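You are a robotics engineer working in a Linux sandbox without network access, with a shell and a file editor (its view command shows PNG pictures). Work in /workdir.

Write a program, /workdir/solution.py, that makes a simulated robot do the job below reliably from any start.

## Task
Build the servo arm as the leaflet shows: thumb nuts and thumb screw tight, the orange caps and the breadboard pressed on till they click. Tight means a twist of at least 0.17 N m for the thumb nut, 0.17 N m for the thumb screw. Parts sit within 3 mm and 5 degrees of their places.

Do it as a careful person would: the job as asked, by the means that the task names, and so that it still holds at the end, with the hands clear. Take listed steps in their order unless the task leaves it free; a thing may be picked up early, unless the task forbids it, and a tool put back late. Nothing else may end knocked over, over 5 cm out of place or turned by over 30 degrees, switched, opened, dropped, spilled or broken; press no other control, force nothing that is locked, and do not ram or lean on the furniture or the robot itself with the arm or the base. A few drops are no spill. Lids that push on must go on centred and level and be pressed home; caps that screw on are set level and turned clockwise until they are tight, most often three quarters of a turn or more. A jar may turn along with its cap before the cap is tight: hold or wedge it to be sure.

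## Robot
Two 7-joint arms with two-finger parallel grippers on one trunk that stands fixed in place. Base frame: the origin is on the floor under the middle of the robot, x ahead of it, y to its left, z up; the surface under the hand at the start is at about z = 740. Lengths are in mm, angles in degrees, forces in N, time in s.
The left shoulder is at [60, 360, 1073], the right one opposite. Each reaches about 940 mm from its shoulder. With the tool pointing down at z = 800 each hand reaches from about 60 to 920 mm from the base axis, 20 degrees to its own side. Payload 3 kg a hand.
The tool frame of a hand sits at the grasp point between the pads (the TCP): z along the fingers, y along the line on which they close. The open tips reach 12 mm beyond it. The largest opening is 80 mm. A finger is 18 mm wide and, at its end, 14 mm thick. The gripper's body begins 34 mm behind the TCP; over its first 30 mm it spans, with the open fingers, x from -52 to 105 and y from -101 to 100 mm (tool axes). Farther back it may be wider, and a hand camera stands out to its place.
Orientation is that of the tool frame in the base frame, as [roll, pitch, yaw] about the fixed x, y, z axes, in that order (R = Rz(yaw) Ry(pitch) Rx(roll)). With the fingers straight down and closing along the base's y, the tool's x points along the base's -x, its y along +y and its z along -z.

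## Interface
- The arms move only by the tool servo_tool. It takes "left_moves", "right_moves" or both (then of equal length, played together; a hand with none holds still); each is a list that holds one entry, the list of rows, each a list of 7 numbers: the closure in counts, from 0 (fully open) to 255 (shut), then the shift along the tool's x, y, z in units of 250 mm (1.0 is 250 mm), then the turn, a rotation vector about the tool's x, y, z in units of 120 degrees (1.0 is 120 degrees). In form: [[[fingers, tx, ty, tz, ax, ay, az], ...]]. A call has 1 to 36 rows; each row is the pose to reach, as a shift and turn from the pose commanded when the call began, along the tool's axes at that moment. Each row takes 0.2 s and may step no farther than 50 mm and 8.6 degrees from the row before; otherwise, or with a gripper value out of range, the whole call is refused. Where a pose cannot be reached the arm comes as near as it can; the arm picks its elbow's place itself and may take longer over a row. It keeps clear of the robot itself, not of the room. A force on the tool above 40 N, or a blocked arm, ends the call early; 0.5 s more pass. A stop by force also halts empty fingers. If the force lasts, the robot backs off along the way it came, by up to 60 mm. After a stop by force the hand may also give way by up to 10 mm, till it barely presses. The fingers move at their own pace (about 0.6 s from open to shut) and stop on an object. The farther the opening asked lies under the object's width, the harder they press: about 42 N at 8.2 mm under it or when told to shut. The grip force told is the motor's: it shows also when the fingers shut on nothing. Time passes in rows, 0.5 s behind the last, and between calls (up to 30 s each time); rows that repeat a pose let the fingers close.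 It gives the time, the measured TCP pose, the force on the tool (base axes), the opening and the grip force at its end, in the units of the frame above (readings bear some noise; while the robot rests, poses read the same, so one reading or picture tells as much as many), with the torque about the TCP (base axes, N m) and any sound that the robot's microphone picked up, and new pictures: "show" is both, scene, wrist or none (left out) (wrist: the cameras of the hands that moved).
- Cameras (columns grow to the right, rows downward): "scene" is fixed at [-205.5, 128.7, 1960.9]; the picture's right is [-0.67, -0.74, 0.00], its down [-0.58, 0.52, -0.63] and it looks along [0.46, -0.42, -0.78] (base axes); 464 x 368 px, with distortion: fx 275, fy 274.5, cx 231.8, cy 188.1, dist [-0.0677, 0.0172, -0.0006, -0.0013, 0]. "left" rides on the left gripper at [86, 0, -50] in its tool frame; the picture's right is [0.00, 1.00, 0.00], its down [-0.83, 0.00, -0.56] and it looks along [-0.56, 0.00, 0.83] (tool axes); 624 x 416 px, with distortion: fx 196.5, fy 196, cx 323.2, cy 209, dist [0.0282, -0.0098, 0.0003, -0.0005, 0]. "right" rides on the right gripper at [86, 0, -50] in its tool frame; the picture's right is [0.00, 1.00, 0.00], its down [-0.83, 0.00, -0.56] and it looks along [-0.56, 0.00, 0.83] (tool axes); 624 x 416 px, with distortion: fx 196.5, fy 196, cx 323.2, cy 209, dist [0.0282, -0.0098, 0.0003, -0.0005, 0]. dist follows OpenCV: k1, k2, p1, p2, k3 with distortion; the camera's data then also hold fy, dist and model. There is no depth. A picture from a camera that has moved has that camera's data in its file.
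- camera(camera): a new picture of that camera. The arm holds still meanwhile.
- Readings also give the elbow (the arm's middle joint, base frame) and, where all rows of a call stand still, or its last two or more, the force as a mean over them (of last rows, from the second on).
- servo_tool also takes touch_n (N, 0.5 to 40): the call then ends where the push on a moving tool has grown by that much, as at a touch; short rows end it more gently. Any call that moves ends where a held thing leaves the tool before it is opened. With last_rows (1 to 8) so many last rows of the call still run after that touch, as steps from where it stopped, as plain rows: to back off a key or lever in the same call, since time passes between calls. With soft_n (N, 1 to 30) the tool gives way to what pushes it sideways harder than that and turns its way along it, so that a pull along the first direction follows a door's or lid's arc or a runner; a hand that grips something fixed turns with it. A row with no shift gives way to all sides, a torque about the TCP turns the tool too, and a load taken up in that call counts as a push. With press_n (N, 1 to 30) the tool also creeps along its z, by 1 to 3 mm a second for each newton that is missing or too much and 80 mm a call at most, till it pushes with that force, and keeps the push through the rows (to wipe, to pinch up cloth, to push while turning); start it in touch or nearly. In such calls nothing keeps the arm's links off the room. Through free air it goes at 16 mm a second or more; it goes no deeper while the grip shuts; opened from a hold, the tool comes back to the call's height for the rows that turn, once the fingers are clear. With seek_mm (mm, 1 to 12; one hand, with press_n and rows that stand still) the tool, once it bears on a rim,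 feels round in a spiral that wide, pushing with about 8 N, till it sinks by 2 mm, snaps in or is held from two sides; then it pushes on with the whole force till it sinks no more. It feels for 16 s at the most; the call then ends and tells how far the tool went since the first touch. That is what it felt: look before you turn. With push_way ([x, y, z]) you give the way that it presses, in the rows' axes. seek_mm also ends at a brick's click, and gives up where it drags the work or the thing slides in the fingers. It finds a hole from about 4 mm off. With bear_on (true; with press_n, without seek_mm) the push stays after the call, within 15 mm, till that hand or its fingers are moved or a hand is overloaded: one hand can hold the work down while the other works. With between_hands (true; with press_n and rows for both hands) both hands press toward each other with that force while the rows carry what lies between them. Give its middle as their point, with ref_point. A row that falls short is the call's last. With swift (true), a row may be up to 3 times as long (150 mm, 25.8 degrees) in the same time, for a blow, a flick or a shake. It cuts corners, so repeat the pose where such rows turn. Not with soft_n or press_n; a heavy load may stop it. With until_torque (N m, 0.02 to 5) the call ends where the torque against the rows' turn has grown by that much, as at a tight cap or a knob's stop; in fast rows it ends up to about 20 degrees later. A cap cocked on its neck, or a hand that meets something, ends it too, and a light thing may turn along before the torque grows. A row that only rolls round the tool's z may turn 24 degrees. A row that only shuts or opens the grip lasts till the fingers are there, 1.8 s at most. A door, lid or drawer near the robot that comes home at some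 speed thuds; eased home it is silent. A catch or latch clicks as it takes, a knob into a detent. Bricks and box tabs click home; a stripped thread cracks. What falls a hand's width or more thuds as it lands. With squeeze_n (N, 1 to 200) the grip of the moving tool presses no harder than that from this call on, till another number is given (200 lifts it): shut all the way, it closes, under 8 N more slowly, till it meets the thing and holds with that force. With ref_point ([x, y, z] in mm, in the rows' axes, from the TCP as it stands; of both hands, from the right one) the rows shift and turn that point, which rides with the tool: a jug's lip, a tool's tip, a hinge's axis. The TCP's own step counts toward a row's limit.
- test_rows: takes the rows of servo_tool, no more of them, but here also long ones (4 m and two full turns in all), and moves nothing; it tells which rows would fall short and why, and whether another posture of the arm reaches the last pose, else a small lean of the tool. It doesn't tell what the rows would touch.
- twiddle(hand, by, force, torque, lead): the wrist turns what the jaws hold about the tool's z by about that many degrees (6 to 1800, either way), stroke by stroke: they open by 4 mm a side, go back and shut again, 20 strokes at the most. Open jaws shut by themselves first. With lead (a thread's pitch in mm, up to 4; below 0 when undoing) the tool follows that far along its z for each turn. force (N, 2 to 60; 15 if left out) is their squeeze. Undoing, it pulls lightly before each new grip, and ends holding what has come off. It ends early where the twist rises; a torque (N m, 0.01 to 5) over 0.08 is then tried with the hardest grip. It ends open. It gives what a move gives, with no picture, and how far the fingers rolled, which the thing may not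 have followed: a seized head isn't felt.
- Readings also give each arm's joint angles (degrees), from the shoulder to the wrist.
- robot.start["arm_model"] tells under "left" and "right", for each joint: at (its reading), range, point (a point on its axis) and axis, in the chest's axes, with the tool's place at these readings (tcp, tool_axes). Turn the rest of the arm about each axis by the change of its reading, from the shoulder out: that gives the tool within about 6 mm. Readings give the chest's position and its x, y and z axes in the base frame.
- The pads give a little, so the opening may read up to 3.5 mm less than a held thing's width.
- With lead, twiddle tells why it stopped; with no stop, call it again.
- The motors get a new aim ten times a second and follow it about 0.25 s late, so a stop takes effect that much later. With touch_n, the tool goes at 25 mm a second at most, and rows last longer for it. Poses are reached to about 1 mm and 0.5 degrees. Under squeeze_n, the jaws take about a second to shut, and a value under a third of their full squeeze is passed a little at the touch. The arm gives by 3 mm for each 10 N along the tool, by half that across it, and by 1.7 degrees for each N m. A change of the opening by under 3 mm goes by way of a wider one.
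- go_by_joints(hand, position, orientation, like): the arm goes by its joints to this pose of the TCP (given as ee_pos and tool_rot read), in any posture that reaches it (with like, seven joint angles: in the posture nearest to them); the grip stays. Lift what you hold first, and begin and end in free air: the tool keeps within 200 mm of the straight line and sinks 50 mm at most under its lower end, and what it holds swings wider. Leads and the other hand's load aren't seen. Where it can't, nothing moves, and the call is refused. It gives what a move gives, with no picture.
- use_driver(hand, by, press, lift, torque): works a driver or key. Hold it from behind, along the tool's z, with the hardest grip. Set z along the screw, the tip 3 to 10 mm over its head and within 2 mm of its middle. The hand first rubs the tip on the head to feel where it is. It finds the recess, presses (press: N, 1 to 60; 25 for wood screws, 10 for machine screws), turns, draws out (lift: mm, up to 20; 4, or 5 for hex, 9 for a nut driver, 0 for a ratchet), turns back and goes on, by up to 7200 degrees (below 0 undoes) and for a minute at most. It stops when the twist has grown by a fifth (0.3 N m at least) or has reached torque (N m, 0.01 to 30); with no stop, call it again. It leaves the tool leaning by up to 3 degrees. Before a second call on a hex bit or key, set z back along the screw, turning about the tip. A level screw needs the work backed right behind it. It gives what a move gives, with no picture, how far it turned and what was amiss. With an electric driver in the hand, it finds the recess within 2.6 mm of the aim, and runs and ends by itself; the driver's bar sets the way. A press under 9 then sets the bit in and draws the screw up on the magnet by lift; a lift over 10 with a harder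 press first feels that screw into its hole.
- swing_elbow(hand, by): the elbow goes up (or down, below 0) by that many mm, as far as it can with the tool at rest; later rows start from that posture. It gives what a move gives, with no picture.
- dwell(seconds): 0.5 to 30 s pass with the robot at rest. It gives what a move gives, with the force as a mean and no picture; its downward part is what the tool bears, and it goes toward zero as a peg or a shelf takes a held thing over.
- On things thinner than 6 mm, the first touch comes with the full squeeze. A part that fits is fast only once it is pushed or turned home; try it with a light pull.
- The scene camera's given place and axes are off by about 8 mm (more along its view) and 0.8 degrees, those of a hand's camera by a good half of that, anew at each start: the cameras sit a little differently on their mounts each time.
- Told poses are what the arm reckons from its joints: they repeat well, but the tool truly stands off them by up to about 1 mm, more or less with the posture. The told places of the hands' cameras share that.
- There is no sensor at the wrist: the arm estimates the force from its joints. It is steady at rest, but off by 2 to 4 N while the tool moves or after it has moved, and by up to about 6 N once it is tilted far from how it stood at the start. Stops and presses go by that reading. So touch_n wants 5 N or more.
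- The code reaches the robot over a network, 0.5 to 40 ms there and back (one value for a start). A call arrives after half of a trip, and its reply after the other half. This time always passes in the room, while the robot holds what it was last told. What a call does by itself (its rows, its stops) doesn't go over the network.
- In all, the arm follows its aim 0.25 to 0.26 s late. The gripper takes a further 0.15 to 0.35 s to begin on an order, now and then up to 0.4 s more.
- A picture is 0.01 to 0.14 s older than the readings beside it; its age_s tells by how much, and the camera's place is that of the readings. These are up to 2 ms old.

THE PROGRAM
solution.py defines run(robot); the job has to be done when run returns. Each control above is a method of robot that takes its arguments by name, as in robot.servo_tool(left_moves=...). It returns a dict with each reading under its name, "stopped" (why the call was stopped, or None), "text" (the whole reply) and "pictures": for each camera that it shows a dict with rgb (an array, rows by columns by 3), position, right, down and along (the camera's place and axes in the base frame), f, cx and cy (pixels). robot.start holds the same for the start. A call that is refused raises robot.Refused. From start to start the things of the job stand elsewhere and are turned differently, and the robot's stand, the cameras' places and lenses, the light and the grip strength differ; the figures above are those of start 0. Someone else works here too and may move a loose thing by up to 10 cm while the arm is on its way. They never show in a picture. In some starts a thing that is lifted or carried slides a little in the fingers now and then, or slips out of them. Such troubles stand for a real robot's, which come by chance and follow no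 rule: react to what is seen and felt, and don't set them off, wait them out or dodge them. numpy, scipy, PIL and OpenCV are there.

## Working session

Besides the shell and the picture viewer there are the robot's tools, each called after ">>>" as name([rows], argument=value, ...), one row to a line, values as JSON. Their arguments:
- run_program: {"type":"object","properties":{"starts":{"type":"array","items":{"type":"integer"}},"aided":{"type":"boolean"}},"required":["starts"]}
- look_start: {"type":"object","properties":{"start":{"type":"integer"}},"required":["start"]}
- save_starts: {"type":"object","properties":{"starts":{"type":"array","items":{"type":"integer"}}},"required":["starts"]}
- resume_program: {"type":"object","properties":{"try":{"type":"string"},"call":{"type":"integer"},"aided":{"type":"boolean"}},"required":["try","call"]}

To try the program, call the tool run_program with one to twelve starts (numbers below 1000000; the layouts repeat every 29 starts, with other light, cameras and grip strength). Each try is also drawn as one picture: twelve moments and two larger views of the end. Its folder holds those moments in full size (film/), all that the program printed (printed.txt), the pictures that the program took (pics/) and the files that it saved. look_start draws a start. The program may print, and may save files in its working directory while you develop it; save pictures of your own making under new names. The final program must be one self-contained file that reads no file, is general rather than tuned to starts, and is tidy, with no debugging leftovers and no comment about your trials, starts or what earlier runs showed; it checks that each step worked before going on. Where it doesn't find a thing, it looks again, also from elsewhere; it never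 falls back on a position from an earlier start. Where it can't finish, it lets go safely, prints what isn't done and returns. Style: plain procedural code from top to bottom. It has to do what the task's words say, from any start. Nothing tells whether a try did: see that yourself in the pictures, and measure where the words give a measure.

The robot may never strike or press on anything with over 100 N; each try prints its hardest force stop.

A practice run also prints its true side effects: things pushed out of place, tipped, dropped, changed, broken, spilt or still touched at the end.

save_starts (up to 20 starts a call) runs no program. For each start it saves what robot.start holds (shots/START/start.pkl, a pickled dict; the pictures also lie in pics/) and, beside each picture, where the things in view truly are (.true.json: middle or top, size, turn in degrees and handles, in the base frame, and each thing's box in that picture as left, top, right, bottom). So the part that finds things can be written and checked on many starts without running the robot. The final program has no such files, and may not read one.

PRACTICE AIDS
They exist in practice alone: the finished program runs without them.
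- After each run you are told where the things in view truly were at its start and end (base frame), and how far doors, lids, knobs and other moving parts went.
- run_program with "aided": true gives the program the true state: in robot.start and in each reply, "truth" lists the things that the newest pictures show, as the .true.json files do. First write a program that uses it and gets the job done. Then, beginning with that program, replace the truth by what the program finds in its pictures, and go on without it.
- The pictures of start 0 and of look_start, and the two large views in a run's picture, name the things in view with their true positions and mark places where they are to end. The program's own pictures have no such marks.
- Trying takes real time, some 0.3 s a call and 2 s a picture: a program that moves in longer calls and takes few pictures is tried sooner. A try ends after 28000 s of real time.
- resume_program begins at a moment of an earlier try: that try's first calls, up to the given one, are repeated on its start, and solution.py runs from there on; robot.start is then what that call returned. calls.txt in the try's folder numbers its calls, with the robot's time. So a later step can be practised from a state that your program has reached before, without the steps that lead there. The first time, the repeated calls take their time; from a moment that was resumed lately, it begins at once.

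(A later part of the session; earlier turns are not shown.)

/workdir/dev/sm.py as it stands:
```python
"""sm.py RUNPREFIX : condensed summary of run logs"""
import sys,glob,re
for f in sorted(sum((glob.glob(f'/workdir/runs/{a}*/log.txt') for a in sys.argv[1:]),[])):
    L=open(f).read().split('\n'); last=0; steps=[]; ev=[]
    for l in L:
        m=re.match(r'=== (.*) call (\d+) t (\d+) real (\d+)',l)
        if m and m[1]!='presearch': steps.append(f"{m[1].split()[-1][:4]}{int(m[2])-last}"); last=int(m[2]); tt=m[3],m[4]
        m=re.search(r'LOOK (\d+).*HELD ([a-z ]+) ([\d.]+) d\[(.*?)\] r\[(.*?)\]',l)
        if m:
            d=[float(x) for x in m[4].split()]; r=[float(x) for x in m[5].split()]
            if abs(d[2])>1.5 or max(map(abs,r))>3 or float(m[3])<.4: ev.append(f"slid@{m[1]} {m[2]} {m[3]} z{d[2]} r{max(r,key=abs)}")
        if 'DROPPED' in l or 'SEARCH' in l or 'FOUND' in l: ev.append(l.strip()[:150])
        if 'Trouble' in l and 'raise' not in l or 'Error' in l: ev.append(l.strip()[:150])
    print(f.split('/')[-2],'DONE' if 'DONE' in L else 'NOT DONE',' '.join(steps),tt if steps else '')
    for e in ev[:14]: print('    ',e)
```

>>> run_program(starts=[11,13,14,15,19,20,21,23], aided=true)

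```text
start 11: the program ran to its end; ended at 1041 s after 650 calls; force stops 0; side effects: none; picture: runs/029_start11/film.png
truly, at the start (base frame, mm): fibreboard arm base middle [790.0, -25.0, 778.0], turned -90.0 degrees; counterweight middle [762.0, 201.0, 759.0], turned -90.0 degrees; spacer sleeve middle [620.0, 197.0, 761.0], turned -90.0 degrees; counterweight middle [848.0, 205.0, 759.0], turned -90.0 degrees; spacer sleeve middle [688.0, 250.0, 761.0], turned -90.0 degrees; black servo mount middle [690.0, 60.0, 759.0], turned -90.0 degrees; pan servo middle [689.0, 175.0, 771.0], turned -98.0 degrees; silver servo clamp middle [690.0, -80.0, 761.0], turned -90.0 degrees; glide post middle [765.0, 267.0, 775.0], turned -90.0 degrees; servo horn middle [620.0, -183.0, 757.0], turned -70.0 degrees; arm boom middle [620.0, -44.0, 772.0], turned -90.0 degrees; claw servo middle [687.0, -185.0, 764.0], turned -80.0 degrees; left claw finger middle [828.0, -270.0, 756.0], turned -90.0 degrees; right claw finger middle [767.0, -270.0, 756.0], turned -90.0 degrees; claw cover middle [695.0, -303.0, 759.0], turned -90.0 degrees; thumb nut middle [618.0, 90.0, 756.0], turned -90.0 degrees
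truly, at the end (base frame, mm): fibreboard arm base middle [769.0, -20.0, 778.0], turned -91.0 degrees; counterweight middle [771.0, 104.0, 768.0], turned -90.0 degrees; spacer sleeve middle [770.0, 42.0, 770.0], turned -108.0 degrees; counterweight middle [771.0, 104.0, 788.0], turned -105.0 degrees; spacer sleeve middle [770.0, -42.0, 770.0], turned -106.0 degrees; black servo mount middle [770.0, 0.0, 784.0], turned -91.0 degrees; pan servo middle [770.0, 0.0, 783.0], turned -91.0 degrees; silver servo clamp middle [770.0, 0.0, 791.0], turned -91.0 degrees; glide post middle [768.0, -133.0, 784.0], turned -122.0 degrees; servo horn middle [770.0, -10.0, 807.0], turned -91.0 degrees; arm boom middle [769.0, -79.0, 826.0], turned -91.0 degrees; claw servo middle [763.0, -110.0, 815.0], turned -91.0 degrees; left claw finger middle [779.0, -166.0, 830.0], turned -91.0 degrees; right claw finger middle [754.0, -166.0, 830.0], turned -92.0 degrees; claw cover middle [768.0, -132.0, 831.0], turned -91.0 degrees; thumb nut middle [770.0, 42.0, 801.0], turned -6.0 degrees

start 13: the program ran to its end; ended at 1119 s after 718 calls; force stops 0; side effects: none; picture: runs/029_start13/film.png
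truly, at the start (base frame, mm): fibreboard arm base middle [790.0, -25.0, 778.0], turned -90.0 degrees; counterweight middle [762.0, 201.0, 759.0], turned -90.0 degrees; spacer sleeve middle [620.0, 197.0, 761.0], turned -90.0 degrees; counterweight middle [848.0, 205.0, 759.0], turned -90.0 degrees; spacer sleeve middle [688.0, 250.0, 761.0], turned -90.0 degrees; black servo mount middle [690.0, 60.0, 759.0], turned -90.0 degrees; pan servo middle [689.0, 175.0, 771.0], turned -98.0 degrees; silver servo clamp middle [690.0, -80.0, 761.0], turned -90.0 degrees; glide post middle [765.0, 267.0, 775.0], turned -90.0 degrees; servo horn middle [620.0, -183.0, 757.0], turned -70.0 degrees; arm boom middle [620.0, -44.0, 772.0], turned -90.0 degrees; claw servo middle [687.0, -185.0, 764.0], turned -80.0 degrees; left claw finger middle [828.0, -270.0, 756.0], turned -90.0 degrees; right claw finger middle [767.0, -270.0, 756.0], turned -90.0 degrees; claw cover middle [695.0, -303.0, 759.0], turned -90.0 degrees; thumb nut middle [618.0, 90.0, 756.0], turned -90.0 degrees
truly, at the end (base frame, mm): fibreboard arm base middle [771.0, -20.0, 778.0], turned -92.0 degrees; counterweight middle [775.0, 105.0, 768.0], turned -90.0 degrees; counterweight middle [775.0, 106.0, 788.0], turned -104.0 degrees; pan servo middle [772.0, 0.0, 783.0], turned -94.0 degrees; silver servo clamp middle [772.0, 0.0, 791.0], turned -92.0 degrees; servo horn middle [771.0, -9.0, 807.0], turned -97.0 degrees; arm boom middle [764.0, -78.0, 826.0], turned -96.0 degrees; claw servo middle [755.0, -108.0, 815.0], turned -96.0 degrees; left claw finger middle [768.0, -166.0, 830.0], turned -95.0 degrees; right claw finger middle [743.0, -164.0, 831.0], turned -94.0 degrees; claw cover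 middle [758.0, -131.0, 831.0], turned -96.0 degrees; thumb nut middle [773.0, 42.0, 801.0], turned 7.0 degrees; controller breadboard middle [775.0, 105.0, 813.0], turned -92.0 degrees; thumb screw middle [771.0, -10.0, 815.0], turned -26.0 degrees; push cap middle [746.0, -130.0, 840.0], turned -95.0 degrees; push cap middle [770.0, -132.0, 840.0], turned -96.0 degrees
Traceback (most recent call last):
  File "/workdir/dev/hs.py", line 102, in steps
    if k1==20: C.true_up(); rel()
               ~~~~~~~~~^^
  File "/workdir/dev/core.py", line 1273, in true_up
    raise Trouble('cannot line up the boom and the claw')
core.Trouble: cannot line up the boom and the claw

start 14: the program ran to its end; ended at 1085 s after 678 calls; force stops 0; side effects: none; picture: runs/029_start14/film.png
truly, at the start (base frame, mm): fibreboard arm base middle [790.0, -25.0, 778.0], turned -90.0 degrees; counterweight middle [762.0, 201.0, 759.0], turned -90.0 degrees; spacer sleeve middle [620.0, 197.0, 761.0], turned -90.0 degrees; counterweight middle [848.0, 205.0, 759.0], turned -90.0 degrees; spacer sleeve middle [688.0, 250.0, 761.0], turned -90.0 degrees; black servo mount middle [690.0, 60.0, 759.0], turned -90.0 degrees; pan servo middle [689.0, 175.0, 771.0], turned -98.0 degrees; silver servo clamp middle [690.0, -80.0, 761.0], turned -90.0 degrees; glide post middle [765.0, 267.0, 775.0], turned -90.0 degrees; servo horn middle [620.0, -183.0, 757.0], turned -70.0 degrees; arm boom middle [620.0, -44.0, 772.0], turned -90.0 degrees; claw servo middle [687.0, -185.0, 764.0], turned -80.0 degrees; left claw finger middle [828.0, -270.0, 756.0], turned -90.0 degrees; right claw finger middle [767.0, -270.0, 756.0], turned -90.0 degrees; claw cover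 middle [695.0, -303.0, 759.0], turned -90.0 degrees; thumb nut middle [618.0, 90.0, 756.0], turned -90.0 degrees
truly, at the end (base frame, mm): fibreboard arm base middle [770.0, -20.0, 778.0], turned -92.0 degrees; counterweight middle [773.0, 105.0, 768.0], turned -90.0 degrees; counterweight middle [773.0, 105.0, 788.0], turned -105.0 degrees; black servo mount middle [770.0, -1.0, 784.0], turned -92.0 degrees; pan servo middle [770.0, 0.0, 783.0], turned -92.0 degrees; silver servo clamp middle [770.0, 0.0, 791.0], turned -92.0 degrees; servo horn middle [770.0, -10.0, 807.0], turned -95.0 degrees; arm boom middle [766.0, -79.0, 826.0], turned -94.0 degrees; claw servo middle [758.0, -109.0, 815.0], turned -93.0 degrees; left claw finger middle [774.0, -167.0, 830.0], turned -92.0 degrees; right claw finger middle [749.0, -166.0, 830.0], turned -92.0 degrees; claw cover middle [762.0, -132.0, 831.0], turned -92.0 degrees; thumb nut middle [772.0, 42.0, 801.0], turned 4.0 degrees; controller breadboard middle [774.0, 105.0, 813.0], turned -91.0 degrees; thumb screw middle [770.0, -10.0, 815.0], turned -32.0 degrees; push cap middle [750.0, -131.0, 840.0], turned -94.0 degrees
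Traceback (most recent call last):
  File "/workdir/dev/hs.py", line 102, in steps
    if k1==20: C.true_up(); rel()
               ~~~~~~~~~^^
  File "/workdir/dev/core.py", line 1273, in true_up
    raise Trouble('cannot line up the boom and the claw')
core.Trouble: cannot line up the boom and the claw

start 15: the program ran to its end; ended at 906 s after 564 calls; force stops 0; side effects: none; picture: runs/029_start15/film.png
truly, at the start (base frame, mm): fibreboard arm base middle [790.0, -25.0, 778.0], turned -90.0 degrees; counterweight middle [762.0, 201.0, 759.0], turned -90.0 degrees; spacer sleeve middle [620.0, 197.0, 761.0], turned -90.0 degrees; counterweight middle [848.0, 205.0, 759.0], turned -90.0 degrees; spacer sleeve middle [688.0, 250.0, 761.0], turned -90.0 degrees; black servo mount middle [690.0, 60.0, 759.0], turned -90.0 degrees; pan servo middle [689.0, 175.0, 771.0], turned -98.0 degrees; silver servo clamp middle [690.0, -80.0, 761.0], turned -90.0 degrees; glide post middle [765.0, 267.0, 775.0], turned -90.0 degrees; servo horn middle [620.0, -183.0, 757.0], turned -70.0 degrees; arm boom middle [620.0, -44.0, 772.0], turned -90.0 degrees; claw servo middle [687.0, -185.0, 764.0], turned -80.0 degrees; left claw finger middle [828.0, -270.0, 756.0], turned -90.0 degrees; right claw finger middle [767.0, -270.0, 756.0], turned -90.0 degrees; claw cover middle [695.0, -303.0, 759.0], turned -90.0 degrees; thumb nut middle [618.0, 90.0, 756.0], turned -90.0 degrees
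truly, at the end (base frame, mm): fibreboard arm base middle [771.0, -27.0, 778.0], turned -90.0 degrees; counterweight middle [771.0, 99.0, 768.0], turned -88.0 degrees; counterweight middle [771.0, 99.0, 788.0], turned -104.0 degrees; black servo mount middle [771.0, -6.0, 784.0], turned -90.0 degrees; pan servo middle [771.0, -6.0, 783.0], turned -90.0 degrees; silver servo clamp middle [772.0, -6.0, 791.0], turned -90.0 degrees; glide post middle [772.0, -138.0, 784.0], turned -115.0 degrees; servo horn middle [771.0, -17.0, 807.0], turned -89.0 degrees; arm boom middle [772.0, -86.0, 826.0], turned -89.0 degrees; claw servo middle [636.0, -187.0, 764.0], turned -91.0 degrees; right claw finger middle [767.0, -269.0, 756.0], turned -90.0 degrees; claw cover middle [695.0, -303.0, 759.0], turned -90.0 degrees; thumb nut middle [771.0, 35.0, 801.0], turned 2.0 degrees; controller breadboard middle [625.0, 261.0, 763.0], turned -82.0 degrees; thumb screw middle [771.0, -17.0, 819.0], turned 56.0 degrees; push cap middle [688.0, -243.0, 755.0], turned -90.0 degrees
Traceback (most recent call last):
  File "/workdir/dev/core.py", line 1238, in carry_out
    if try_step(step):
       ~~~~~~~~^^^^^^
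  File "/workdir/dev/core.py", line 1221, in try_step
    if not direct or not insert(part, step, yaw_of(goal) - yaw_of(seat(step, host))):
                         ~~~~~~^^^^^^^^^^^^^^^^^^^^^^^^^^^^^^^^^^^^^^^^^^^^^^^^^^^^^
  File "/workdir/dev/core.py", line 1190, in insert
    sink_to(part, goal, slide + 6, step=8)
    ~~~~~~~^^^^^^^^^^^^^^^^^^^^^^^^^^^^^^^
  File "/workdir/dev/core.py", line 1125, in sink_to
    move(hand, raised(hand_pose(hand), level - height_over(part, goal)), **options)
    ~~~~^^^^^^^^^^^^^^^^^^^^^^^^^^^^^^^^^^^^^^^^^^^^^^^^^^^^^^^^^^^^^^^^^^^^^^^^^^^
  File "/workdir/dev/core.py", line 337, in move
    return all(servo(hand, places[k:k + 20], **options) for k in range(0, len(places), 20))
  File "/workdir/dev/core.py", line 337, in <genexpr>
    return all(servo(hand, places[k:k + 20], **options) for k in range(0, len(places), 20))
               ~~~~~^^^^^^^^^^^^^^^^^^^^^^^^^^^^^^^^^^^
  File "/workdir/dev/hs.py", line 23, in servo
    try: ok=_servo(hand,places,**o)
            ~~~~~~^^^^^^^^^^^^^^^^^
  File "/workdir/dev/core.py", line 321, in servo
    raise Dropped
core.Dropped

During handling of the above exception, another exception occurred:

Traceback (most recent call last):
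  File "/workdir/dev/hs.py", line 101, in steps
    K[0]=k; C.carry_out(STEPS[k]); ckpt(STEPS[k]['kind'],k=k+1); rel()
            ~~~~~~~~~~~^^^^^^^^^^
  File "/workdir/dev/core.py", line 1241, in carry_out
    search_mat(step['kind'])
    ~~~~~~~~~~^^^^^^^^^^^^^^
  File "/workdir/dev/hs.py", line 89, in search_mat
    try: _search(kind)
         ~~~~~~~^^^^^^
  File "/workdir/dev/core.py", line 736, in search_mat
    raise Trouble('cannot find the ' + kind)
core.Trouble: cannot find the thumb screw

start 19: the program ran to its end; ended at 1139 s after 735 calls; force stops 0; side effects: none; picture: runs/029_start19/film.png
truly, at the start (base frame, mm): fibreboard arm base middle [790.0, -25.0, 778.0], turned -90.0 degrees; counterweight middle [762.0, 201.0, 759.0], turned -90.0 degrees; spacer sleeve middle [620.0, 197.0, 761.0], turned -90.0 degrees; counterweight middle [848.0, 205.0, 759.0], turned -90.0 degrees; spacer sleeve middle [688.0, 250.0, 761.0], turned -90.0 degrees; black servo mount middle [690.0, 60.0, 759.0], turned -90.0 degrees; pan servo middle [689.0, 175.0, 771.0], turned -98.0 degrees; silver servo clamp middle [690.0, -80.0, 761.0], turned -90.0 degrees; glide post middle [765.0, 267.0, 775.0], turned -90.0 degrees; servo horn middle [620.0, -183.0, 757.0], turned -70.0 degrees; arm boom middle [620.0, -44.0, 772.0], turned -90.0 degrees; claw servo middle [687.0, -185.0, 764.0], turned -80.0 degrees; left claw finger middle [828.0, -270.0, 756.0], turned -90.0 degrees; right claw finger middle [767.0, -270.0, 756.0], turned -90.0 degrees; claw cover middle [695.0, -303.0, 759.0], turned -90.0 degrees; thumb nut middle [618.0, 90.0, 756.0], turned -90.0 degrees
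truly, at the end (base frame, mm): fibreboard arm base middle [769.0, -20.0, 778.0], turned -91.0 degrees; counterweight middle [770.0, 105.0, 768.0], turned -90.0 degrees; counterweight middle [770.0, 105.0, 788.0], turned -105.0 degrees; black servo mount middle [769.0, 0.0, 784.0], turned -91.0 degrees; pan servo middle [769.0, 0.0, 783.0], turned -92.0 degrees; silver servo clamp middle [769.0, 0.0, 791.0], turned -91.0 degrees; servo horn middle [768.0, -10.0, 807.0], turned -92.0 degrees; arm boom middle [765.0, -79.0, 826.0], turned -93.0 degrees; claw servo middle [758.0, -110.0, 814.0], turned -93.0 degrees; left claw finger middle [777.0, -167.0, 830.0], turned -87.0 degrees; right claw finger middle [752.0, -166.0, 830.0], turned -86.0 degrees; claw cover middle [762.0, -132.0, 831.0], turned -91.0 degrees; thumb nut middle [770.0, 42.0, 801.0], turned -4.0 degrees; controller breadboard middle [770.0, 105.0, 813.0], turned -90.0 degrees; thumb screw middle [768.0, -10.0, 815.0], turned -51.0 degrees; push cap middle [750.0, -132.0, 840.0], turned -94.0 degrees
Traceback (most recent call last):
  File "/workdir/dev/hs.py", line 102, in steps
    if k1==20: C.true_up(); rel()
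               ~~~~~~~~~^^
  File "/workdir/dev/core.py", line 1273, in true_up
    raise Trouble('cannot line up the boom and the claw')
core.Trouble: cannot line up the boom and the claw

start 20: the program ran to its end; ended at 1117 s after 697 calls; force stops 0; side effects: none; picture: runs/029_start20/film.png
truly, at the start (base frame, mm): fibreboard arm base middle [790.0, -25.0, 778.0], turned -90.0 degrees; counterweight middle [762.0, 201.0, 759.0], turned -90.0 degrees; spacer sleeve middle [620.0, 197.0, 761.0], turned -90.0 degrees; counterweight middle [848.0, 205.0, 759.0], turned -90.0 degrees; spacer sleeve middle [688.0, 250.0, 761.0], turned -90.0 degrees; black servo mount middle [690.0, 60.0, 759.0], turned -90.0 degrees; pan servo middle [689.0, 175.0, 771.0], turned -98.0 degrees; silver servo clamp middle [690.0, -80.0, 761.0], turned -90.0 degrees; glide post middle [765.0, 267.0, 775.0], turned -90.0 degrees; servo horn middle [620.0, -183.0, 757.0], turned -70.0 degrees; arm boom middle [620.0, -44.0, 772.0], turned -90.0 degrees; claw servo middle [687.0, -185.0, 764.0], turned -80.0 degrees; left claw finger middle [828.0, -269.0, 756.0], turned -90.0 degrees; right claw finger middle [768.0, -269.0, 756.0], turned -90.0 degrees; claw cover middle [695.0, -303.0, 759.0], turned -90.0 degrees; thumb nut middle [618.0, 90.0, 756.0], turned -90.0 degrees
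truly, at the end (base frame, mm): fibreboard arm base middle [769.0, -19.0, 778.0], turned -91.0 degrees; counterweight middle [772.0, 105.0, 768.0], turned -90.0 degrees; counterweight middle [772.0, 106.0, 788.0], turned -105.0 degrees; black servo mount middle [770.0, 1.0, 784.0], turned -91.0 degrees; pan servo middle [770.0, 1.0, 783.0], turned -93.0 degrees; silver servo clamp middle [770.0, 1.0, 791.0], turned -91.0 degrees; glide post middle [766.0, -131.0, 784.0], turned -91.0 degrees; servo horn middle [770.0, -9.0, 807.0], turned -96.0 degrees; arm boom middle [763.0, -78.0, 826.0], turned -96.0 degrees; claw servo middle [754.0, -108.0, 815.0], turned -96.0 degrees; left claw finger middle [771.0, -166.0, 830.0], turned -89.0 degrees; right claw finger middle [747.0, -164.0, 830.0], turned -88.0 degrees; claw cover middle [758.0, -131.0, 831.0], turned -93.0 degrees; thumb nut middle [771.0, 43.0, 801.0], turned 3.0 degrees; controller breadboard middle [772.0, 106.0, 813.0], turned -91.0 degrees; thumb screw middle [770.0, -9.0, 815.0], turned -39.0 degrees
Traceback (most recent call last):
  File "/workdir/dev/hs.py", line 102, in steps
    if k1==20: C.true_up(); rel()
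               ~~~~~~~~~^^
  File "/workdir/dev/core.py", line 1273, in true_up
    raise Trouble('cannot line up the boom and the claw')
core.Trouble: cannot line up the boom and the claw

start 21: the program ran to its end; ended at 1148 s after 740 calls; force stops 0; side effects: none; picture: runs/029_start21/film.png
truly, at the start (base frame, mm): fibreboard arm base middle [792.0, -9.0, 778.0], turned -90.0 degrees; counterweight middle [766.0, 217.0, 759.0], turned -90.0 degrees; spacer sleeve middle [624.0, 214.0, 761.0], turned -90.0 degrees; counterweight middle [852.0, 220.0, 759.0], turned -90.0 degrees; spacer sleeve middle [692.0, 266.0, 761.0], turned -90.0 degrees; black servo mount middle [693.0, 76.0, 759.0], turned -90.0 degrees; pan servo middle [693.0, 191.0, 771.0], turned -98.0 degrees; silver servo clamp middle [692.0, -64.0, 761.0], turned -90.0 degrees; glide post middle [770.0, 283.0, 775.0], turned -90.0 degrees; servo horn middle [621.0, -166.0, 757.0], turned -70.0 degrees; arm boom middle [622.0, -27.0, 772.0], turned -90.0 degrees; claw servo middle [688.0, -168.0, 764.0], turned -80.0 degrees; left claw finger middle [829.0, -254.0, 756.0], turned -90.0 degrees; right claw finger middle [768.0, -253.0, 756.0], turned -90.0 degrees; claw cover middle [696.0, -287.0, 759.0], turned -90.0 degrees; thumb nut middle [621.0, 107.0, 756.0], turned -90.0 degrees
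truly, at the end (base frame, mm): fibreboard arm base middle [771.0, -18.0, 778.0], turned -91.0 degrees; counterweight middle [773.0, 106.0, 768.0], turned -105.0 degrees; counterweight middle [773.0, 107.0, 788.0], turned -105.0 degrees; pan servo middle [772.0, 2.0, 783.0], turned -92.0 degrees; silver servo clamp middle [772.0, 2.0, 791.0], turned -91.0 degrees; servo horn middle [772.0, -8.0, 807.0], turned -94.0 degrees; arm boom middle [768.0, -77.0, 826.0], turned -93.0 degrees; claw servo middle [761.0, -107.0, 815.0], turned -93.0 degrees; left claw finger middle [780.0, -165.0, 830.0], turned -87.0 degrees; right claw finger middle [756.0, -163.0, 830.0], turned -86.0 degrees; claw cover middle [766.0, -130.0, 831.0], turned -91.0 degrees; thumb nut middle [772.0, 44.0, 801.0], turned -7.0 degrees; controller breadboard middle [774.0, 107.0, 813.0], turned -91.0 degrees; thumb screw middle [771.0, -8.0, 815.0], turned -64.0 degrees; push cap middle [754.0, -129.0, 840.0], turned -94.0 degrees; push cap middle [777.0, -131.0, 840.0], turned -94.0 degrees
Traceback (most recent call last):
  File "/workdir/dev/hs.py", line 102, in steps
    if k1==20: C.true_up(); rel()
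               ~~~~~~~~~^^
  File "/workdir/dev/core.py", line 1273, in true_up
    raise Trouble('cannot line up the boom and the claw')
core.Trouble: cannot line up the boom and the claw

start 23: the program ran to its end; ended at 1053 s after 660 calls; force stops 0; side effects: none; picture: runs/029_start23/film.png
truly, at the start (base frame, mm): fibreboard arm base middle [790.0, -25.0, 778.0], turned -90.0 degrees; counterweight middle [762.0, 201.0, 759.0], turned -90.0 degrees; spacer sleeve middle [620.0, 197.0, 761.0], turned -90.0 degrees; counterweight middle [848.0, 205.0, 759.0], turned -90.0 degrees; spacer sleeve middle [688.0, 250.0, 761.0], turned -90.0 degrees; black servo mount middle [690.0, 60.0, 759.0], turned -90.0 degrees; pan servo middle [689.0, 175.0, 771.0], turned -98.0 degrees; silver servo clamp middle [690.0, -80.0, 761.0], turned -90.0 degrees; glide post middle [765.0, 267.0, 775.0], turned -90.0 degrees; servo horn middle [620.0, -183.0, 757.0], turned -70.0 degrees; arm boom middle [620.0, -44.0, 772.0], turned -90.0 degrees; claw servo middle [687.0, -185.0, 764.0], turned -80.0 degrees; left claw finger middle [828.0, -270.0, 756.0], turned -90.0 degrees; right claw finger middle [767.0, -270.0, 756.0], turned -90.0 degrees; claw cover middle [695.0, -303.0, 759.0], turned -90.0 degrees; thumb nut middle [618.0, 90.0, 756.0], turned -90.0 degrees
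truly, at the end (base frame, mm): fibreboard arm base middle [769.0, -21.0, 778.0], turned -91.0 degrees; counterweight middle [770.0, 104.0, 768.0], turned -90.0 degrees; spacer sleeve middle [770.0, 41.0, 770.0], turned -107.0 degrees; counterweight middle [770.0, 104.0, 788.0], turned -104.0 degrees; spacer sleeve middle [769.0, -42.0, 770.0], turned -107.0 degrees; black servo mount middle [770.0, 0.0, 784.0], turned -91.0 degrees; pan servo middle [769.0, 0.0, 783.0], turned -92.0 degrees; silver servo clamp middle [769.0, 0.0, 791.0], turned -91.0 degrees; glide post middle [767.0, -133.0, 784.0], turned -120.0 degrees; servo horn middle [769.0, -10.0, 807.0], turned -92.0 degrees; arm boom middle [769.0, -80.0, 826.0], turned -91.0 degrees; claw servo middle [762.0, -110.0, 815.0], turned -90.0 degrees; left claw finger middle [780.0, -167.0, 830.0], turned -91.0 degrees; right claw finger middle [755.0, -166.0, 830.0], turned -92.0 degrees; claw cover middle [768.0, -133.0, 831.0], turned -92.0 degrees; thumb nut middle [770.0, 41.0, 801.0], turned 1.0 degrees
Traceback (most recent call last):
  File "/workdir/dev/hs.py", line 101, in steps
    K[0]=k; C.carry_out(STEPS[k]); ckpt(STEPS[k]['kind'],k=k+1); rel()
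            ~~~~~~~~~~~^^^^^^^^^^
  File "/workdir/dev/core.py", line 1238, in carry_out
    if try_step(step):
       ~~~~~~~~^^^^^^
  File "/workdir/dev/core.py", line 1215, in try_step
    raise Trouble('cannot get at the ' + kind)
core.Trouble: cannot get at the cap
```

```bash
cd /workdir && python3 dev/sm.py 029 && tail -n 60 runs/029_start13/log.txt | grep -v '^  File\|^    ' | cut -c1-260 | head -70
```

```text
029_start11 DONE surv28 base13 coun23 coun19 slee19 slee27 post36 moun26 serv19 clam39 nut51 nut76 horn20 boom37 scre59 serv21 fing18 fing20 cove19 cap27 cap19 brea27 ('1026', '2082')
     slid@75 counterweight 0.70 z-3.6 r-0.0
     slid@261 thumb nut 0.89 z-3.4 r0.5
     slid@584 cap 0.31 z-0.0 r0.0
     slid@586 cap 0.33 z0.0 r-0.0
     slid@607 cap 0.34 z0.0 r0.0
029_start13 NOT DONE surv28 base12 coun24 coun26 slee21 slee19 post41 moun24 serv19 clam24 nut55 nut73 horn24 boom39 scre52 serv19 fing25 fing21 cove21 cap23 cap23 brea23 ('1004', '1976')
     slid@578 cap 0.21 z-0.0 r-0.0
     slid@580 cap 0.36 z-0.0 r0.0
     slid@601 cap 0.31 z0.0 r0.0
     core.Trouble: cannot line up the boom and the claw
029_start14 NOT DONE surv28 base12 coun21 coun24 slee18 slee22 post38 moun21 serv21 clam23 nut46 nut68 horn19 boom33 scre54 serv21 fing22 fing18 cove22 cap20 cap24 brea21 ('969', '1936')
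     slid@564 cap 0.28 z-0.0 r0.0
     core.Trouble: cannot line up the boom and the claw
029_start15 NOT DONE surv28 base18 coun20 coun23 slee20 slee19 post39 moun26 serv24 clam43 nut54 nut72 horn19 boom38 ('718', '1408')
     slid@466 thumb screw 0.47 z-1.8 r0.3
     DROPPED thumb screw 479 hand at [774.7 -14.9 864.0] rows 2 to [773.7 -15.9 858.8] t 773.9
     SEARCH thumb screw 479 missing ['thumb screw']
     FOUND [] missing ['thumb screw']
     core.Trouble: cannot find the thumb screw
029_start19 NOT DONE surv28 base18 coun26 coun31 slee23 slee21 post39 moun21 serv27 clam21 nut54 nut73 horn18 boom37 scre54 serv27 fing18 fing19 cove24 cap25 cap22 brea22 ('1020', '2036')
     slid@222 pan servo 0.44 z-0.5 r-3.1
     slid@224 pan servo 0.38 z-0.0 r0.0
     core.Trouble: cannot line up the boom and the claw
029_start20 NOT DONE surv28 base14 coun21 coun25 slee20 slee23 post40 moun22 serv21 clam27 nut49 nut67 horn22 boom39 scre52 serv24 fing18 fing18 cove20 cap24 cap19 brea26 ('1005', '2017')
     slid@371 horn 0.71 z-4.5 r-0.7
     slid@610 breadboard 0.75 z-1.6 r-0.4
     core.Trouble: cannot line up the boom and the claw
029_start21 NOT DONE surv28 base11 coun24 coun23 slee20 slee24 post40 moun18 serv25 clam47 nut50 nut72 horn21 boom43 scre50 serv24 fing22 fing22 cove23 cap22 cap23 brea22 ('1027', '2084')
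     slid@272 thumb nut 0.83 z-3.1 r0.3
     slid@646 breadboard 0.76 z-4.4 r0.6
     core.Trouble: cannot line up the boom and the claw
029_start23 NOT DONE surv28 base11 coun22 coun22 slee19 slee21 post39 moun23 serv22 clam23 nut55 nut64 horn27 boom77 scre55 serv25 fing26 fing23 cove19 cap22 ('1000', '1913')
     DROPPED boom 403 hand at [670.8 -41.7 854.3] rows 6 to [768.6 -62.5 855.2] t 667.0
     SEARCH boom 403 missing ['boom']
     FOUND [('boom', '[619.3 -42.1 757.5]', -90, ['T-boom[0.3 0.9 0.8]0'])] missing []
     slid@613 cap 0.49 z-3.0 r0.0
     DROPPED cap 632 hand at [779.1 -133.5 888.9] rows 8 to [780.1 -132.8 890.0] t 1013.9
     SEARCH cap 632 missing ['cap']
     FOUND [('cap', '[719.1 -195.5 749.8]', 0, [])] missing []
     core.Trouble: cannot get at the cap
  667 move      r n2 [765.4 -169.5 886.6] y88 e[0.1 0.6 -0.5] 0.4 F[-0.2 2.7 1.9] Tz-0.06 w79.8/0.0 t1048 0.9s 
  LOOK 668 dz0.16 mat749.7 SUB base 0.27 d[0.2 -2.1 -0.1]; SUB boom 0.57 d[0.1 -2.6 -0.5]; SUB right claw finger 0.60 d[0.1 -3.1 -0.2]; SUB left claw finger 0.44 d[0.2 -3.4 -0.7]; cover:53; cap:55; cap:62; T-base[-2.6 -1.4 0.9]-2; T-boom[-0.5 -1.6 1.1]1; T-rig
  669 move      r n10 [763.4 -89.4 856.8] y86 e[0.2 -0.5 0.4] 0.4 F[-0.8 -0.5 1.4] Tz0.13 w69.8/0.0 t1051 2.3s 
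  670 move      r n7 [763.4 -89.4 823.8] y86 e[0.2 0.6 -0.7] 0.1 F[-0.4 0.8 2.7] Tz0.04 w69.8/0.2 t1053 1.5s {'touch_n': 10}
  671 move      r n2 [763.4 -89.4 821.8] y86 e[-0.5 -0.0 0.6] 0.1 F[0.2 0.1 1.8] Tz-0.07 w69.8/0.1 t1054 0.7s 
  672 pinch     r n1 [763.2 -89.4 822.0] y86 e[-0.3 -0.0 0.3] 0.1 F[0.0 0.0 1.9] Tz-0.02 w69.8/0.0 t1055 0.8s 
  673 pinch     r n1 [763.2 -89.4 822.0] y86 e[0.7 0.7 -0.7] 0.1 F[0.0 -0.2 2.5] Tz0.06 w69.8/0.1 t1056 0.8s 
  674 pinch     r n1 [763.5 -89.2 821.7] y86 e[-0.2 -1.1 0.6] 0.1 F[0.8 0.3 2.4] Tz-0.08 w69.8/0.0 t1056 0.6s 
  675 pinch     r n1 [763.4 -89.6 822.0] y86 e[0.4 0.8 -1.0] 0.0 F[0.7 -0.4 2.7] Tz0.17 w69.8/0.0 t1057 0.6s 
  676 pinch     r n3 [763.8 -88.8 821.0] y86 e[0.0 0.0 -0.1] 0.0 F[0.5 -0.7 2.5] Tz0.10 w49.8/0.1 t1058 0.9s 
  677 pinch     r n3 [763.8 -88.8 820.9] y86 e[0.7 -0.7 0.7] 0.1 F[3.4 -0.2 1.5] Tz0.02 w44.5/1.2 t1060 5.4s 
  678 pinch     r n3 [764.5 -89.5 821.6] y86 e[-0.3 0.0 0.0] 0.2 F[4.3 0.1 2.3] Tz0.00 w43.8/14.6 t1062 11.0s 
  679 pinch     r n3 [764.2 -89.5 821.6] y86 e[0.3 -0.1 0.1] 0.1 F[-0.3 -0.7 1.2] Tz0.06 w51.8/0.1 t1064 6.6s 
  680 move      r n4 [764.5 -89.6 856.7] y86 e[-1.4 0.0 -0.5] 0.0 F[0.7 0.6 0.3] Tz0.00 w51.8/0.0 t1065 1.0s 
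  681 move      r n2 [763.1 -89.6 886.8] y86 e[0.3 0.7 0.3] 0.0 F[0.1 0.3 1.4] Tz0.01 w79.8/0.0 t1066 1.2s 
  682 move      r n2 [762.1 -169.4 886.8] y87 e[-0.0 0.8 -0.9] 0.3 F[-0.5 1.0 1.6] Tz0.05 w79.8/0.0 t1068 1.2s 
  LOOK 683 dz0.24 mat750.0 SUB base 0.32 d[0.3 -0.8 -0.1]; SUB boom 0.45 d[0.2 -1.3 -0.4]; SUB right claw finger 0.51 d[0.1 -1.6 0.3]; SUB left claw finger 0.38 d[0.3 -1.9 -0.4]; cover:58; cap:49; cap:57; T-base[-3.4 -1.6 1.1]-2; T-boom[-0.8 -0.7 1.3]1; T-righ
  684 move      r n10 [762.5 -89.5 857.1] y86 e[-1.1 -0.5 -0.5] 0.4 F[0.8 0.0 1.5] Tz-0.02 w69.8/0.2 t1072 2.1s 
  685 move      r n7 [762.5 -89.5 824.1] y86 e[0.3 0.0 -0.3] 0.4 F[-0.7 0.3 2.9] Tz0.15 w69.8/0.1 t1074 1.5s {'touch_n': 10}
  686 move      r n2 [762.5 -89.5 822.1] y86 e[0.0 0.3 0.7] 0.4 F[-0.1 1.0 1.9] Tz0.09 w69.8/0.0 t1075 0.8s 
  687 pinch     r n1 [762.5 -89.4 822.3] y86 e[-0.1 -0.2 -1.1] 0.4 F[0.0 1.0 1.3] Tz0.13 w69.8/0.1 t1076 0.6s 
  688 pinch     r n1 [762.5 -89.5 821.8] y86 e[0.0 0.6 0.8] 0.2 F[-0.4 0.9 0.6] Tz0.07 w69.8/0.0 t1077 0.8s 
  689 pinch     r n1 [762.5 -89.3 822.2] y86 e[0.1 0.2 0.2] 0.5 F[-0.7 1.6 0.6] Tz0.05 w69.8/0.1 t1077 0.5s 
  690 pinch     r n1 [762.5 -89.4 822.2] y86 e[-0.0 0.2 0.1] 0.3 F[-0.8 1.4 1.0] Tz0.05 w69.8/0.1 t1078 0.6s 
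  691 pinch     r n3 [762.5 -89.2 822.3] y86 e[0.3 -0.7 0.2] 0.4 F[-1.0 1.2 1.1] Tz0.03 w49.8/0.0 t1080 1.3s 
  692 pinch     r n3 [762.8 -89.9 822.5] y86 e[0.7 -0.6 0.1] 0.2 F[2.0 0.7 1.5] Tz0.01 w44.2/1.2 t1081 7.5s 
  693 pinch     r n3 [763.5 -90.5 822.6] y86 e[-0.4 0.1 -0.1] 0.4 F[2.9 1.0 1.3] Tz-0.07 w43.8/14.7 t1082 10.5s 
  694 pinch     r n3 [763.1 -90.4 822.5] y85 e[-0.5 0.9 -0.1] 0.5 F[-0.4 0.9 1.0] Tz0.09 w51.8/0.0 t1084 6.6s 
  695 move      r n4 [762.6 -89.5 857.4] y86 e[-0.7 -0.4 0.2] 0.0 F[-0.2 0.9 0.6] Tz-0.02 w51.8/0.2 t1085 1.2s 
  696 move      r n2 [761.9 -89.9 887.1] y86 e[0.6 -0.3 -0.9] 0.0 F[-0.1 0.7 1.3] Tz0.03 w79.8/0.0 t1086 0.8s 
  697 move      r n2 [760.2 -169.6 887.1] y87 e[-0.4 0.1 0.1] 0.4 F[-0.3 1.0 1.0] Tz-0.03 w79.8/0.0 t1087 0.8s 
  LOOK 698 dz-0.01 mat750.0 SUB base 0.29 d[0.0 -1.6 0.1]; SUB boom 0.32 d[-0.0 -1.5 0.1]; SUB right claw finger 0.23 d[0.0 -1.4 0.1]; SUB left claw finger 0.13 d[-0.0 -1.4 0.1]; cover:54; cap:17; cap:26; T-base[-5.1 -1.5 1.1]-2; T-boom[-1.3 -1.6 1.3]2; T-righ
  699 move      r n10 [761.0 -89.4 857.1] y86 e[-0.2 0.6 -0.1] 0.3 F[-0.7 -0.7 1.7] Tz0.12 w69.8/0.1 t1091 2.2s 
  700 move      r n7 [761.0 -89.4 824.1] y86 e[0.1 -0.9 0.3] 0.4 F[-0.2 1.0 2.7] Tz-0.04 w69.8/0.1 t1093 1.8s {'touch_n': 10}
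  701 move      r n2 [761.0 -89.4 822.1] y86 e[-0.2 0.0 0.0] 0.4 F[0.4 0.8 2.6] Tz0.01 w69.8/0.0 t1094 1.0s 
  702 pinch     r n3 [760.8 -89.4 822.1] y86 e[0.1 0.0 0.1] 0.1 F[0.8 0.6 2.4] Tz0.05 w50.0/0.1 t1095 6.3s 
  703 pinch     r n3 [760.9 -89.4 822.2] y86 e[1.2 -0.4 0.6] 0.2 F[3.5 0.7 1.9] Tz-0.07 w44.8/1.7 t1097 11.6s 
  704 pinch     r n3 [762.1 -89.8 822.8] y86 e[0.1 0.1 -0.1] 0.5 F[3.3 0.6 2.0] Tz-0.09 w44.0/14.6 t1098 10.9s 
  705 pinch     r n3 [762.2 -89.7 822.7] y86 e[-1.1 0.4 -1.0] 0.7 F[0.1 0.4 2.2] Tz0.03 w52.0/0.0 t1100 6.4s 
  706 move      r n4 [761.1 -89.3 856.7] y86 e[-0.2 0.3 0.0] 0.0 F[-0.2 1.0 -0.7] Tz-0.07 w52.0/0.1 t1101 1.3s 
  707 move      r n2 [760.9 -89.0 887.1] y86 e[-0.1 0.1 0.4] 0.0 F[0.6 0.9 0.1] Tz-0.07 w80.0/0.0 t1102 1.2s 
  708 move      r n2 [758.8 -169.5 887.1] y87 e[0.1 -1.1 -0.8] 0.4 F[0.0 1.4 0.6] Tz0.07 w80.0/0.1 t1104 1.2s 
  LOOK 709 dz0.19 mat750.2 SUB base 0.24 d[0.4 -1.7 0.1]; SUB boom 0.38 d[0.4 -1.6 0.1]; SUB right claw finger 0.31 d[0.4 -1.4 0.1]; SUB left claw finger 0.29 d[0.4 -1.4 0.1]; cover:53; cap:47; cap:49; T-base[-6.7 -1.8 1.3]-2; T-boom[-1.9 -1.9 1.5]3; T-right[1
  710 move      r n10 [759.4 -89.7 857.2] y86 e[-0.4 -0.1 -0.1] 0.4 F[0.5 1.1 1.3] Tz0.07 w70.0/0.0 t1107 2.3s 
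  711 move      r n7 [759.4 -89.7 824.2] y86 e[0.7 -0.1 0.5] 0.4 F[-0.1 1.0 2.4] Tz0.09 w70.0/0.0 t1109 1.9s {'touch_n': 10}
  712 move      r n2 [759.4 -89.7 822.2] y86 e[-0.2 -0.3 -0.5] 0.6 F[0.5 0.6 1.8] Tz0.05 w70.0/0.1 t1110 1.1s 
  713 pinch     r n1 [759.3 -89.8 822.1] y86 e[0.2 0.1 0.3] 0.5 F[0.1 0.0 1.1] Tz-0.02 w70.0/0.0 t1111 0.6s 
  714 pinch     r n3 [759.5 -89.7 822.4] y86 e[0.2 -0.2 0.0] 0.1 F[1.0 -0.5 1.5] Tz-0.07 w50.2/0.4 t1112 5.7s 
  715 pinch     r n3 [759.7 -89.9 822.4] y86 e[1.6 -0.6 0.4] 0.3 F[3.9 -1.4 0.9] Tz-0.11 w45.2/2.1 t1114 6.2s 
  716 pinch     r n3 [761.3 -90.5 822.8] y86 e[0.2 0.0 -0.1] 0.2 F[5.2 -1.3 1.1] Tz-0.25 w44.2/14.6 t1115 7.3s 
  717 pinch     r n3 [761.5 -90.5 822.7] y86 e[0.5 0.5 0.4] 0.1 F[-0.5 0.4 1.5] Tz-0.01 w52.0/0.2 t1118 6.5s 
  718 move      r n4 [762.0 -90.0 858.1] y86 e[-2.5 0.5 -0.7] 0.5 F[0.0 -0.2 0.3] Tz-0.05 w52.0/0.0 t1119 1.4s 
FAILED Traceback (most recent call last):
core.Trouble: cannot line up the boom and the claw
```

```bash
cd /workdir && cat dev/src/50_look.py dev/src/60_plan.py
```

```text
# ------------------------------------------------------------------ measuring from close by

def slack_of(part):
    """How far a part is likely to be from where it is thought to be."""
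    turn = 1 if SYMMETRY.get(part['kind'], 360) else 0
    if part['state'] == 'held':
        return np.array([0.3, 0.3, 0.3, 1, 1, 0.5 * turn])
    if part['state'] == 'built' and part['kind'] != 'base':
        return np.array([0.3, 0.3, 0.1, 0, 0, SWINGS.get(part['kind'], [0.5 * turn])[-1]])
    return np.array([0.7, 0.7, 0, 0, 0, turn])


def wide_trials(part):
    """Shifts to try on a part that may have been moved, or have slid or swung."""
    kind = part['kind']
    if part['state'] == 'held':
        return grid([0], [0], span(6, 0.5) - 4, [0], span(20, 4) if SYMMETRY.get(kind, 360) else [0], [0])
    if part['state'] == 'built' and kind in SWINGS:
        return grid([0], [0], [0], [0], [0], SWINGS[kind][2] * span(6, 0.25))
    ways = [0] if 'host' in part else span(9, 1.5)
    turns = span(3, 0.5) if kind in ('base', 'boom') else span(9, 3) if SYMMETRY.get(kind, 360) else [0]
    return grid(ways, ways, [0], [0], [0], turns)


def movers_of(part, place):
    """A part moves by itself, and with what it is built on."""
    if part['state'] == 'held':
        return [(id(part), place)]
    if 'host' not in part:
        return [('mat', np.eye(4)), (id(part), part['pose'])]
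    return movers_of(part['host'], place) + [(id(part), part['pose'] @ pose(*SWINGS.get(part['kind'], (0, 0))[:2]))]


def line_of_sight(picture, part):
    """A frame with x along the camera's view of a part, and how poorly the part's size tells its distance."""
    points = EDGES[part['kind']][:, :3]
    middle = carry(part['pose'], points.mean(0))
    x, y, z = middle - camera_of(picture)[:3, 3]
    frame = pose(*middle, *np.degrees([np.arctan2(y, x), np.arctan2(-z, np.hypot(x, y))]))
    return frame, (0.15 * norm([x, y, z]) / norm(points[:, :2].std(0)), 0, 0, 0, 0, 0)


def look(hand, *subjects):
    """Takes a picture and measures anew the parts that it shows. The subjects may be some way off.

    Each part gets a 'seen' value: the share of its edges that the picture bears out, or None if it is out of sight.
    """
    picture = take_picture(hand)
    place = picture['place']
    if held_by(hand):
        held_by(hand)['pose'] = place @ held_by(hand)['grip']
    views, slack = [], {'mat': (1, 1, 0.5, 0, 0, 0)}
    for part in parts:
        frame, slack['size', id(part)] = line_of_sight(picture, part)
        slack[id(part)] = slack_of(part)
        views.append(sighting(picture, part['kind'], part['pose'], [(('size', id(part)), frame)] + movers_of(part, place),
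                              [other for other in parts if other is not part], 230))
    standing = [seen for seen in views if 'mat' in dict(seen['movers'])]
    start = {'mat': sweep(standing, 'mat', grid(span(4, 0.5), span(4, 0.5), [0], [0], [0], [0]))}
    shifts = fit(views, slack, start)
    for key, part in {id(part): part for part in subjects}.items():
        own = [seen for seen in views if key in dict(seen['movers'])]
        trials = wide_trials(part)
        wide = slack | {key: np.maximum(slack[key], abs(trials).max(0) / 2)}
        other = fit(views, wide, start | {key: sweep(own, key, trials, start)})
        if support(own, other) > support(own, shifts) + 0.06:
            shifts, slack = other, wide
    for part, seen in zip(parts, views):
        part['seen'] = support([seen], shifts) if len(seen['points']) > 25 else None
        if part['kind'] != 'base' and (part['seen'] or 0) < 0.4:
            shifts[id(part)] = np.zeros(6)
    for part, seen in zip(parts, views):
        part['pose'] = motion(seen['movers'][1:], shifts) @ part['pose']
        if part['state'] == 'held':
            part['grip'] = inv(place) @ part['pose']
    mat['height'] += shifts['mat'][2]
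    return picture


# ------------------------------------------------------------------ choosing grasps

def clearance(place, opening, points):
    """The room between points and a hand that comes down to a pose with its fingers this far apart."""
    x, y, z = carry(inv(place), points).T
    thickness = np.clip(14 + 0.75 * (z - 3), 14, 27)
    finger = np.maximum.reduce([abs(x) - 9.5, opening / 2 - abs(y), abs(y) - opening / 2 - thickness,
                                2 + 2.5 * (-TIP - z)])
    body = np.maximum.reduce([abs(x) - 32, abs(y) - 103, 34 - z])
    camera = np.maximum.reduce([x - 56, -118 - x, abs(y) - 22, 37 - z])
    return min(finger.min(), body.min(), camera.min())


def strain(hand, place, opening, points):
    """How awkward a pose is for a hand: nothing if it is easy, infinite if it is no good."""
    spare, turn = reach_to_spare(hand, place), abs(wrist_turn(hand, place))
    far_side = carry(place, np.array([(-118, 0, 40), (0, 110, 40), (0, -110, 40)]))[:, 0].max()
    if spare < 2 or turn > 156 or far_side > mat['kit'][..., 0].max() + 75:
        return np.inf
    room = clearance(place, opening, points)
    if room < 1:
        return np.inf
    return max(0, 20 - spare) ** 2 / 40 + max(0, 7 - room) ** 2 / 3 + (turn / 110) ** 2


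def grips(part):
    """The ways to hold a part, as its pose in the hand and a cost for leaning or being off the middle."""
    x, y, tip, turn, _ = GRASPS[part['kind']]
    tip = max(tip, mat['height'] + 0.7 - part['pose'][2, 3])
    turns = np.arange(0, 360, 15) - yaw_of(part['pose']) if turn is None else (turn, turn + 180)
    leans = (0,) if part['kind'] in (*THREAD, *PRESSED) else (0, -5, 5, -10, 10)
    shifts = (0, -8, 8, -16, 16) if part['kind'] in ('mount', 'clamp') else (0,)
    for turn, lean, shift in itertools.product(turns, leans, shifts):
        yield inv(pose(x + shift, y, tip + TIP + 0.15 * abs(lean), turn, lean)), abs(lean) / 3 + abs(shift) / 8


def opening_for(part):
    return GRASPS[part['kind']][4] + (5.5 if 'finger' in part['kind'] else 8)


def best_carry(part, goal, hands=HANDS, points=None):
    """The easiest way for one hand to take a part to a goal, as (cost, hand, grip, goal), or None."""
    if points is None:
        points = standing_points([other for other in parts if other is not part])
    period = SYMMETRY.get(part['kind'], 360)
    spins = np.arange(0, 360, period) if period else np.arange(0, 360, 15) + yaw_of(part['pose']) - yaw_of(goal)
    goals = [goal @ pose(yaw=spin) for spin in spins]
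    known = {}

    def cost_at(hand, place):
        key = hand, (np.round(place, 2) + 0).tobytes()
        if key not in known:
            known[key] = strain(hand, place, opening_for(part), points)
        return known[key]

    best = None
    for hand, (grip, cost) in itertools.product(hands, grips(part)):
        taking = part['pose'] @ inv(grip)
        cost += cost_at(hand, taking)
        for end in goals if cost < (best[0] if best else np.inf) else ():
            giving = end @ inv(grip)
            total = cost + cost_at(hand, giving) + abs(wrist_turn(hand, giving) - wrist_turn(hand, taking)) / 150
            if total < (best[0] if best else np.inf):
                best = total, hand, grip, end
    return best


def best_stroke(hand, part, goal):
    """The longest clockwise turn that a hand can give a part at its goal: the hand's first yaw, and how far."""
    points = standing_points([other for other in parts if other is not part])
    spot = carry(goal, np.array([0, 0, GRASPS[part['kind']][2] + TIP]))
    yaws = np.arange(360, -360, -5)
    free = [strain(hand, pose(*spot, yaw), opening_for(part) + 3, points) < np.inf for yaw in yaws] + [False]
    first, length = max(((yaw, 5 * (free.index(False, k) - k - 1)) for k, yaw in enumerate(yaws)), key=lambda run: run[1])
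    return first - max(0, length - 240) / 2, min(length, 240)


def seat(step, host):
    """Where the leaflet wants a step's part. The boom goes along the base, whatever play its horn has."""
    place = host['pose']
    if step['kind'] == 'boom':
        place = pose(*place[:3, 3], yaw_of(built['base']['pose']))
    return place @ pose(*step['place'])


def outlook(steps):
    """The parts of these steps as they will stand, each on the one before."""
    hosts, coming = dict(built), []
    for step in steps:
        hosts[step['kind']] = dict(kind=step['kind'], pose=seat(step, hosts[step['host']]), state='built')
        coming.append(hosts[step['kind']])
    return coming


def free_spots(part, points):
    """Places on the mat with room round them for a part, the nearest first."""
    x, y, width, height = cv2.boundingRect(mat['kit'])
    spots = [spot for spot in grid(np.arange(x, x + width, 15), np.arange(y, y + height, 15))
             if cv2.pointPolygonTest(mat['kit'], tuple(spot), True) > 12]
    nearby = KDTree(points[:, :2])
    for spot in sorted(spots, key=lambda spot: norm(spot - part['pose'][:2, 3])):
        place = pose(*spot, mat['height'], yaw_of(built['base']['pose']))
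        if nearby.query(carry(place, TOPS[part['kind']])[:, :2])[0].min() > 22:
            yield place


def best_stopover(part, goal, coming=()):
    """The easiest way to a free spot from which a part gets to its goal even once the coming parts are on."""
    others = [other for other in parts if other is not part]
    later = standing_points(others + list(coming))
    best = None
    for place in free_spots(part, later):
        onward = best_carry(dict(part, pose=place), goal, points=later)
        first = onward and best_carry(part, place)
        if first and (not best or first[0] + onward[0] < best[0]):
            best = first[0] + onward[0], *first[1:]
            if best[0] < 8:
                break
    return best
```

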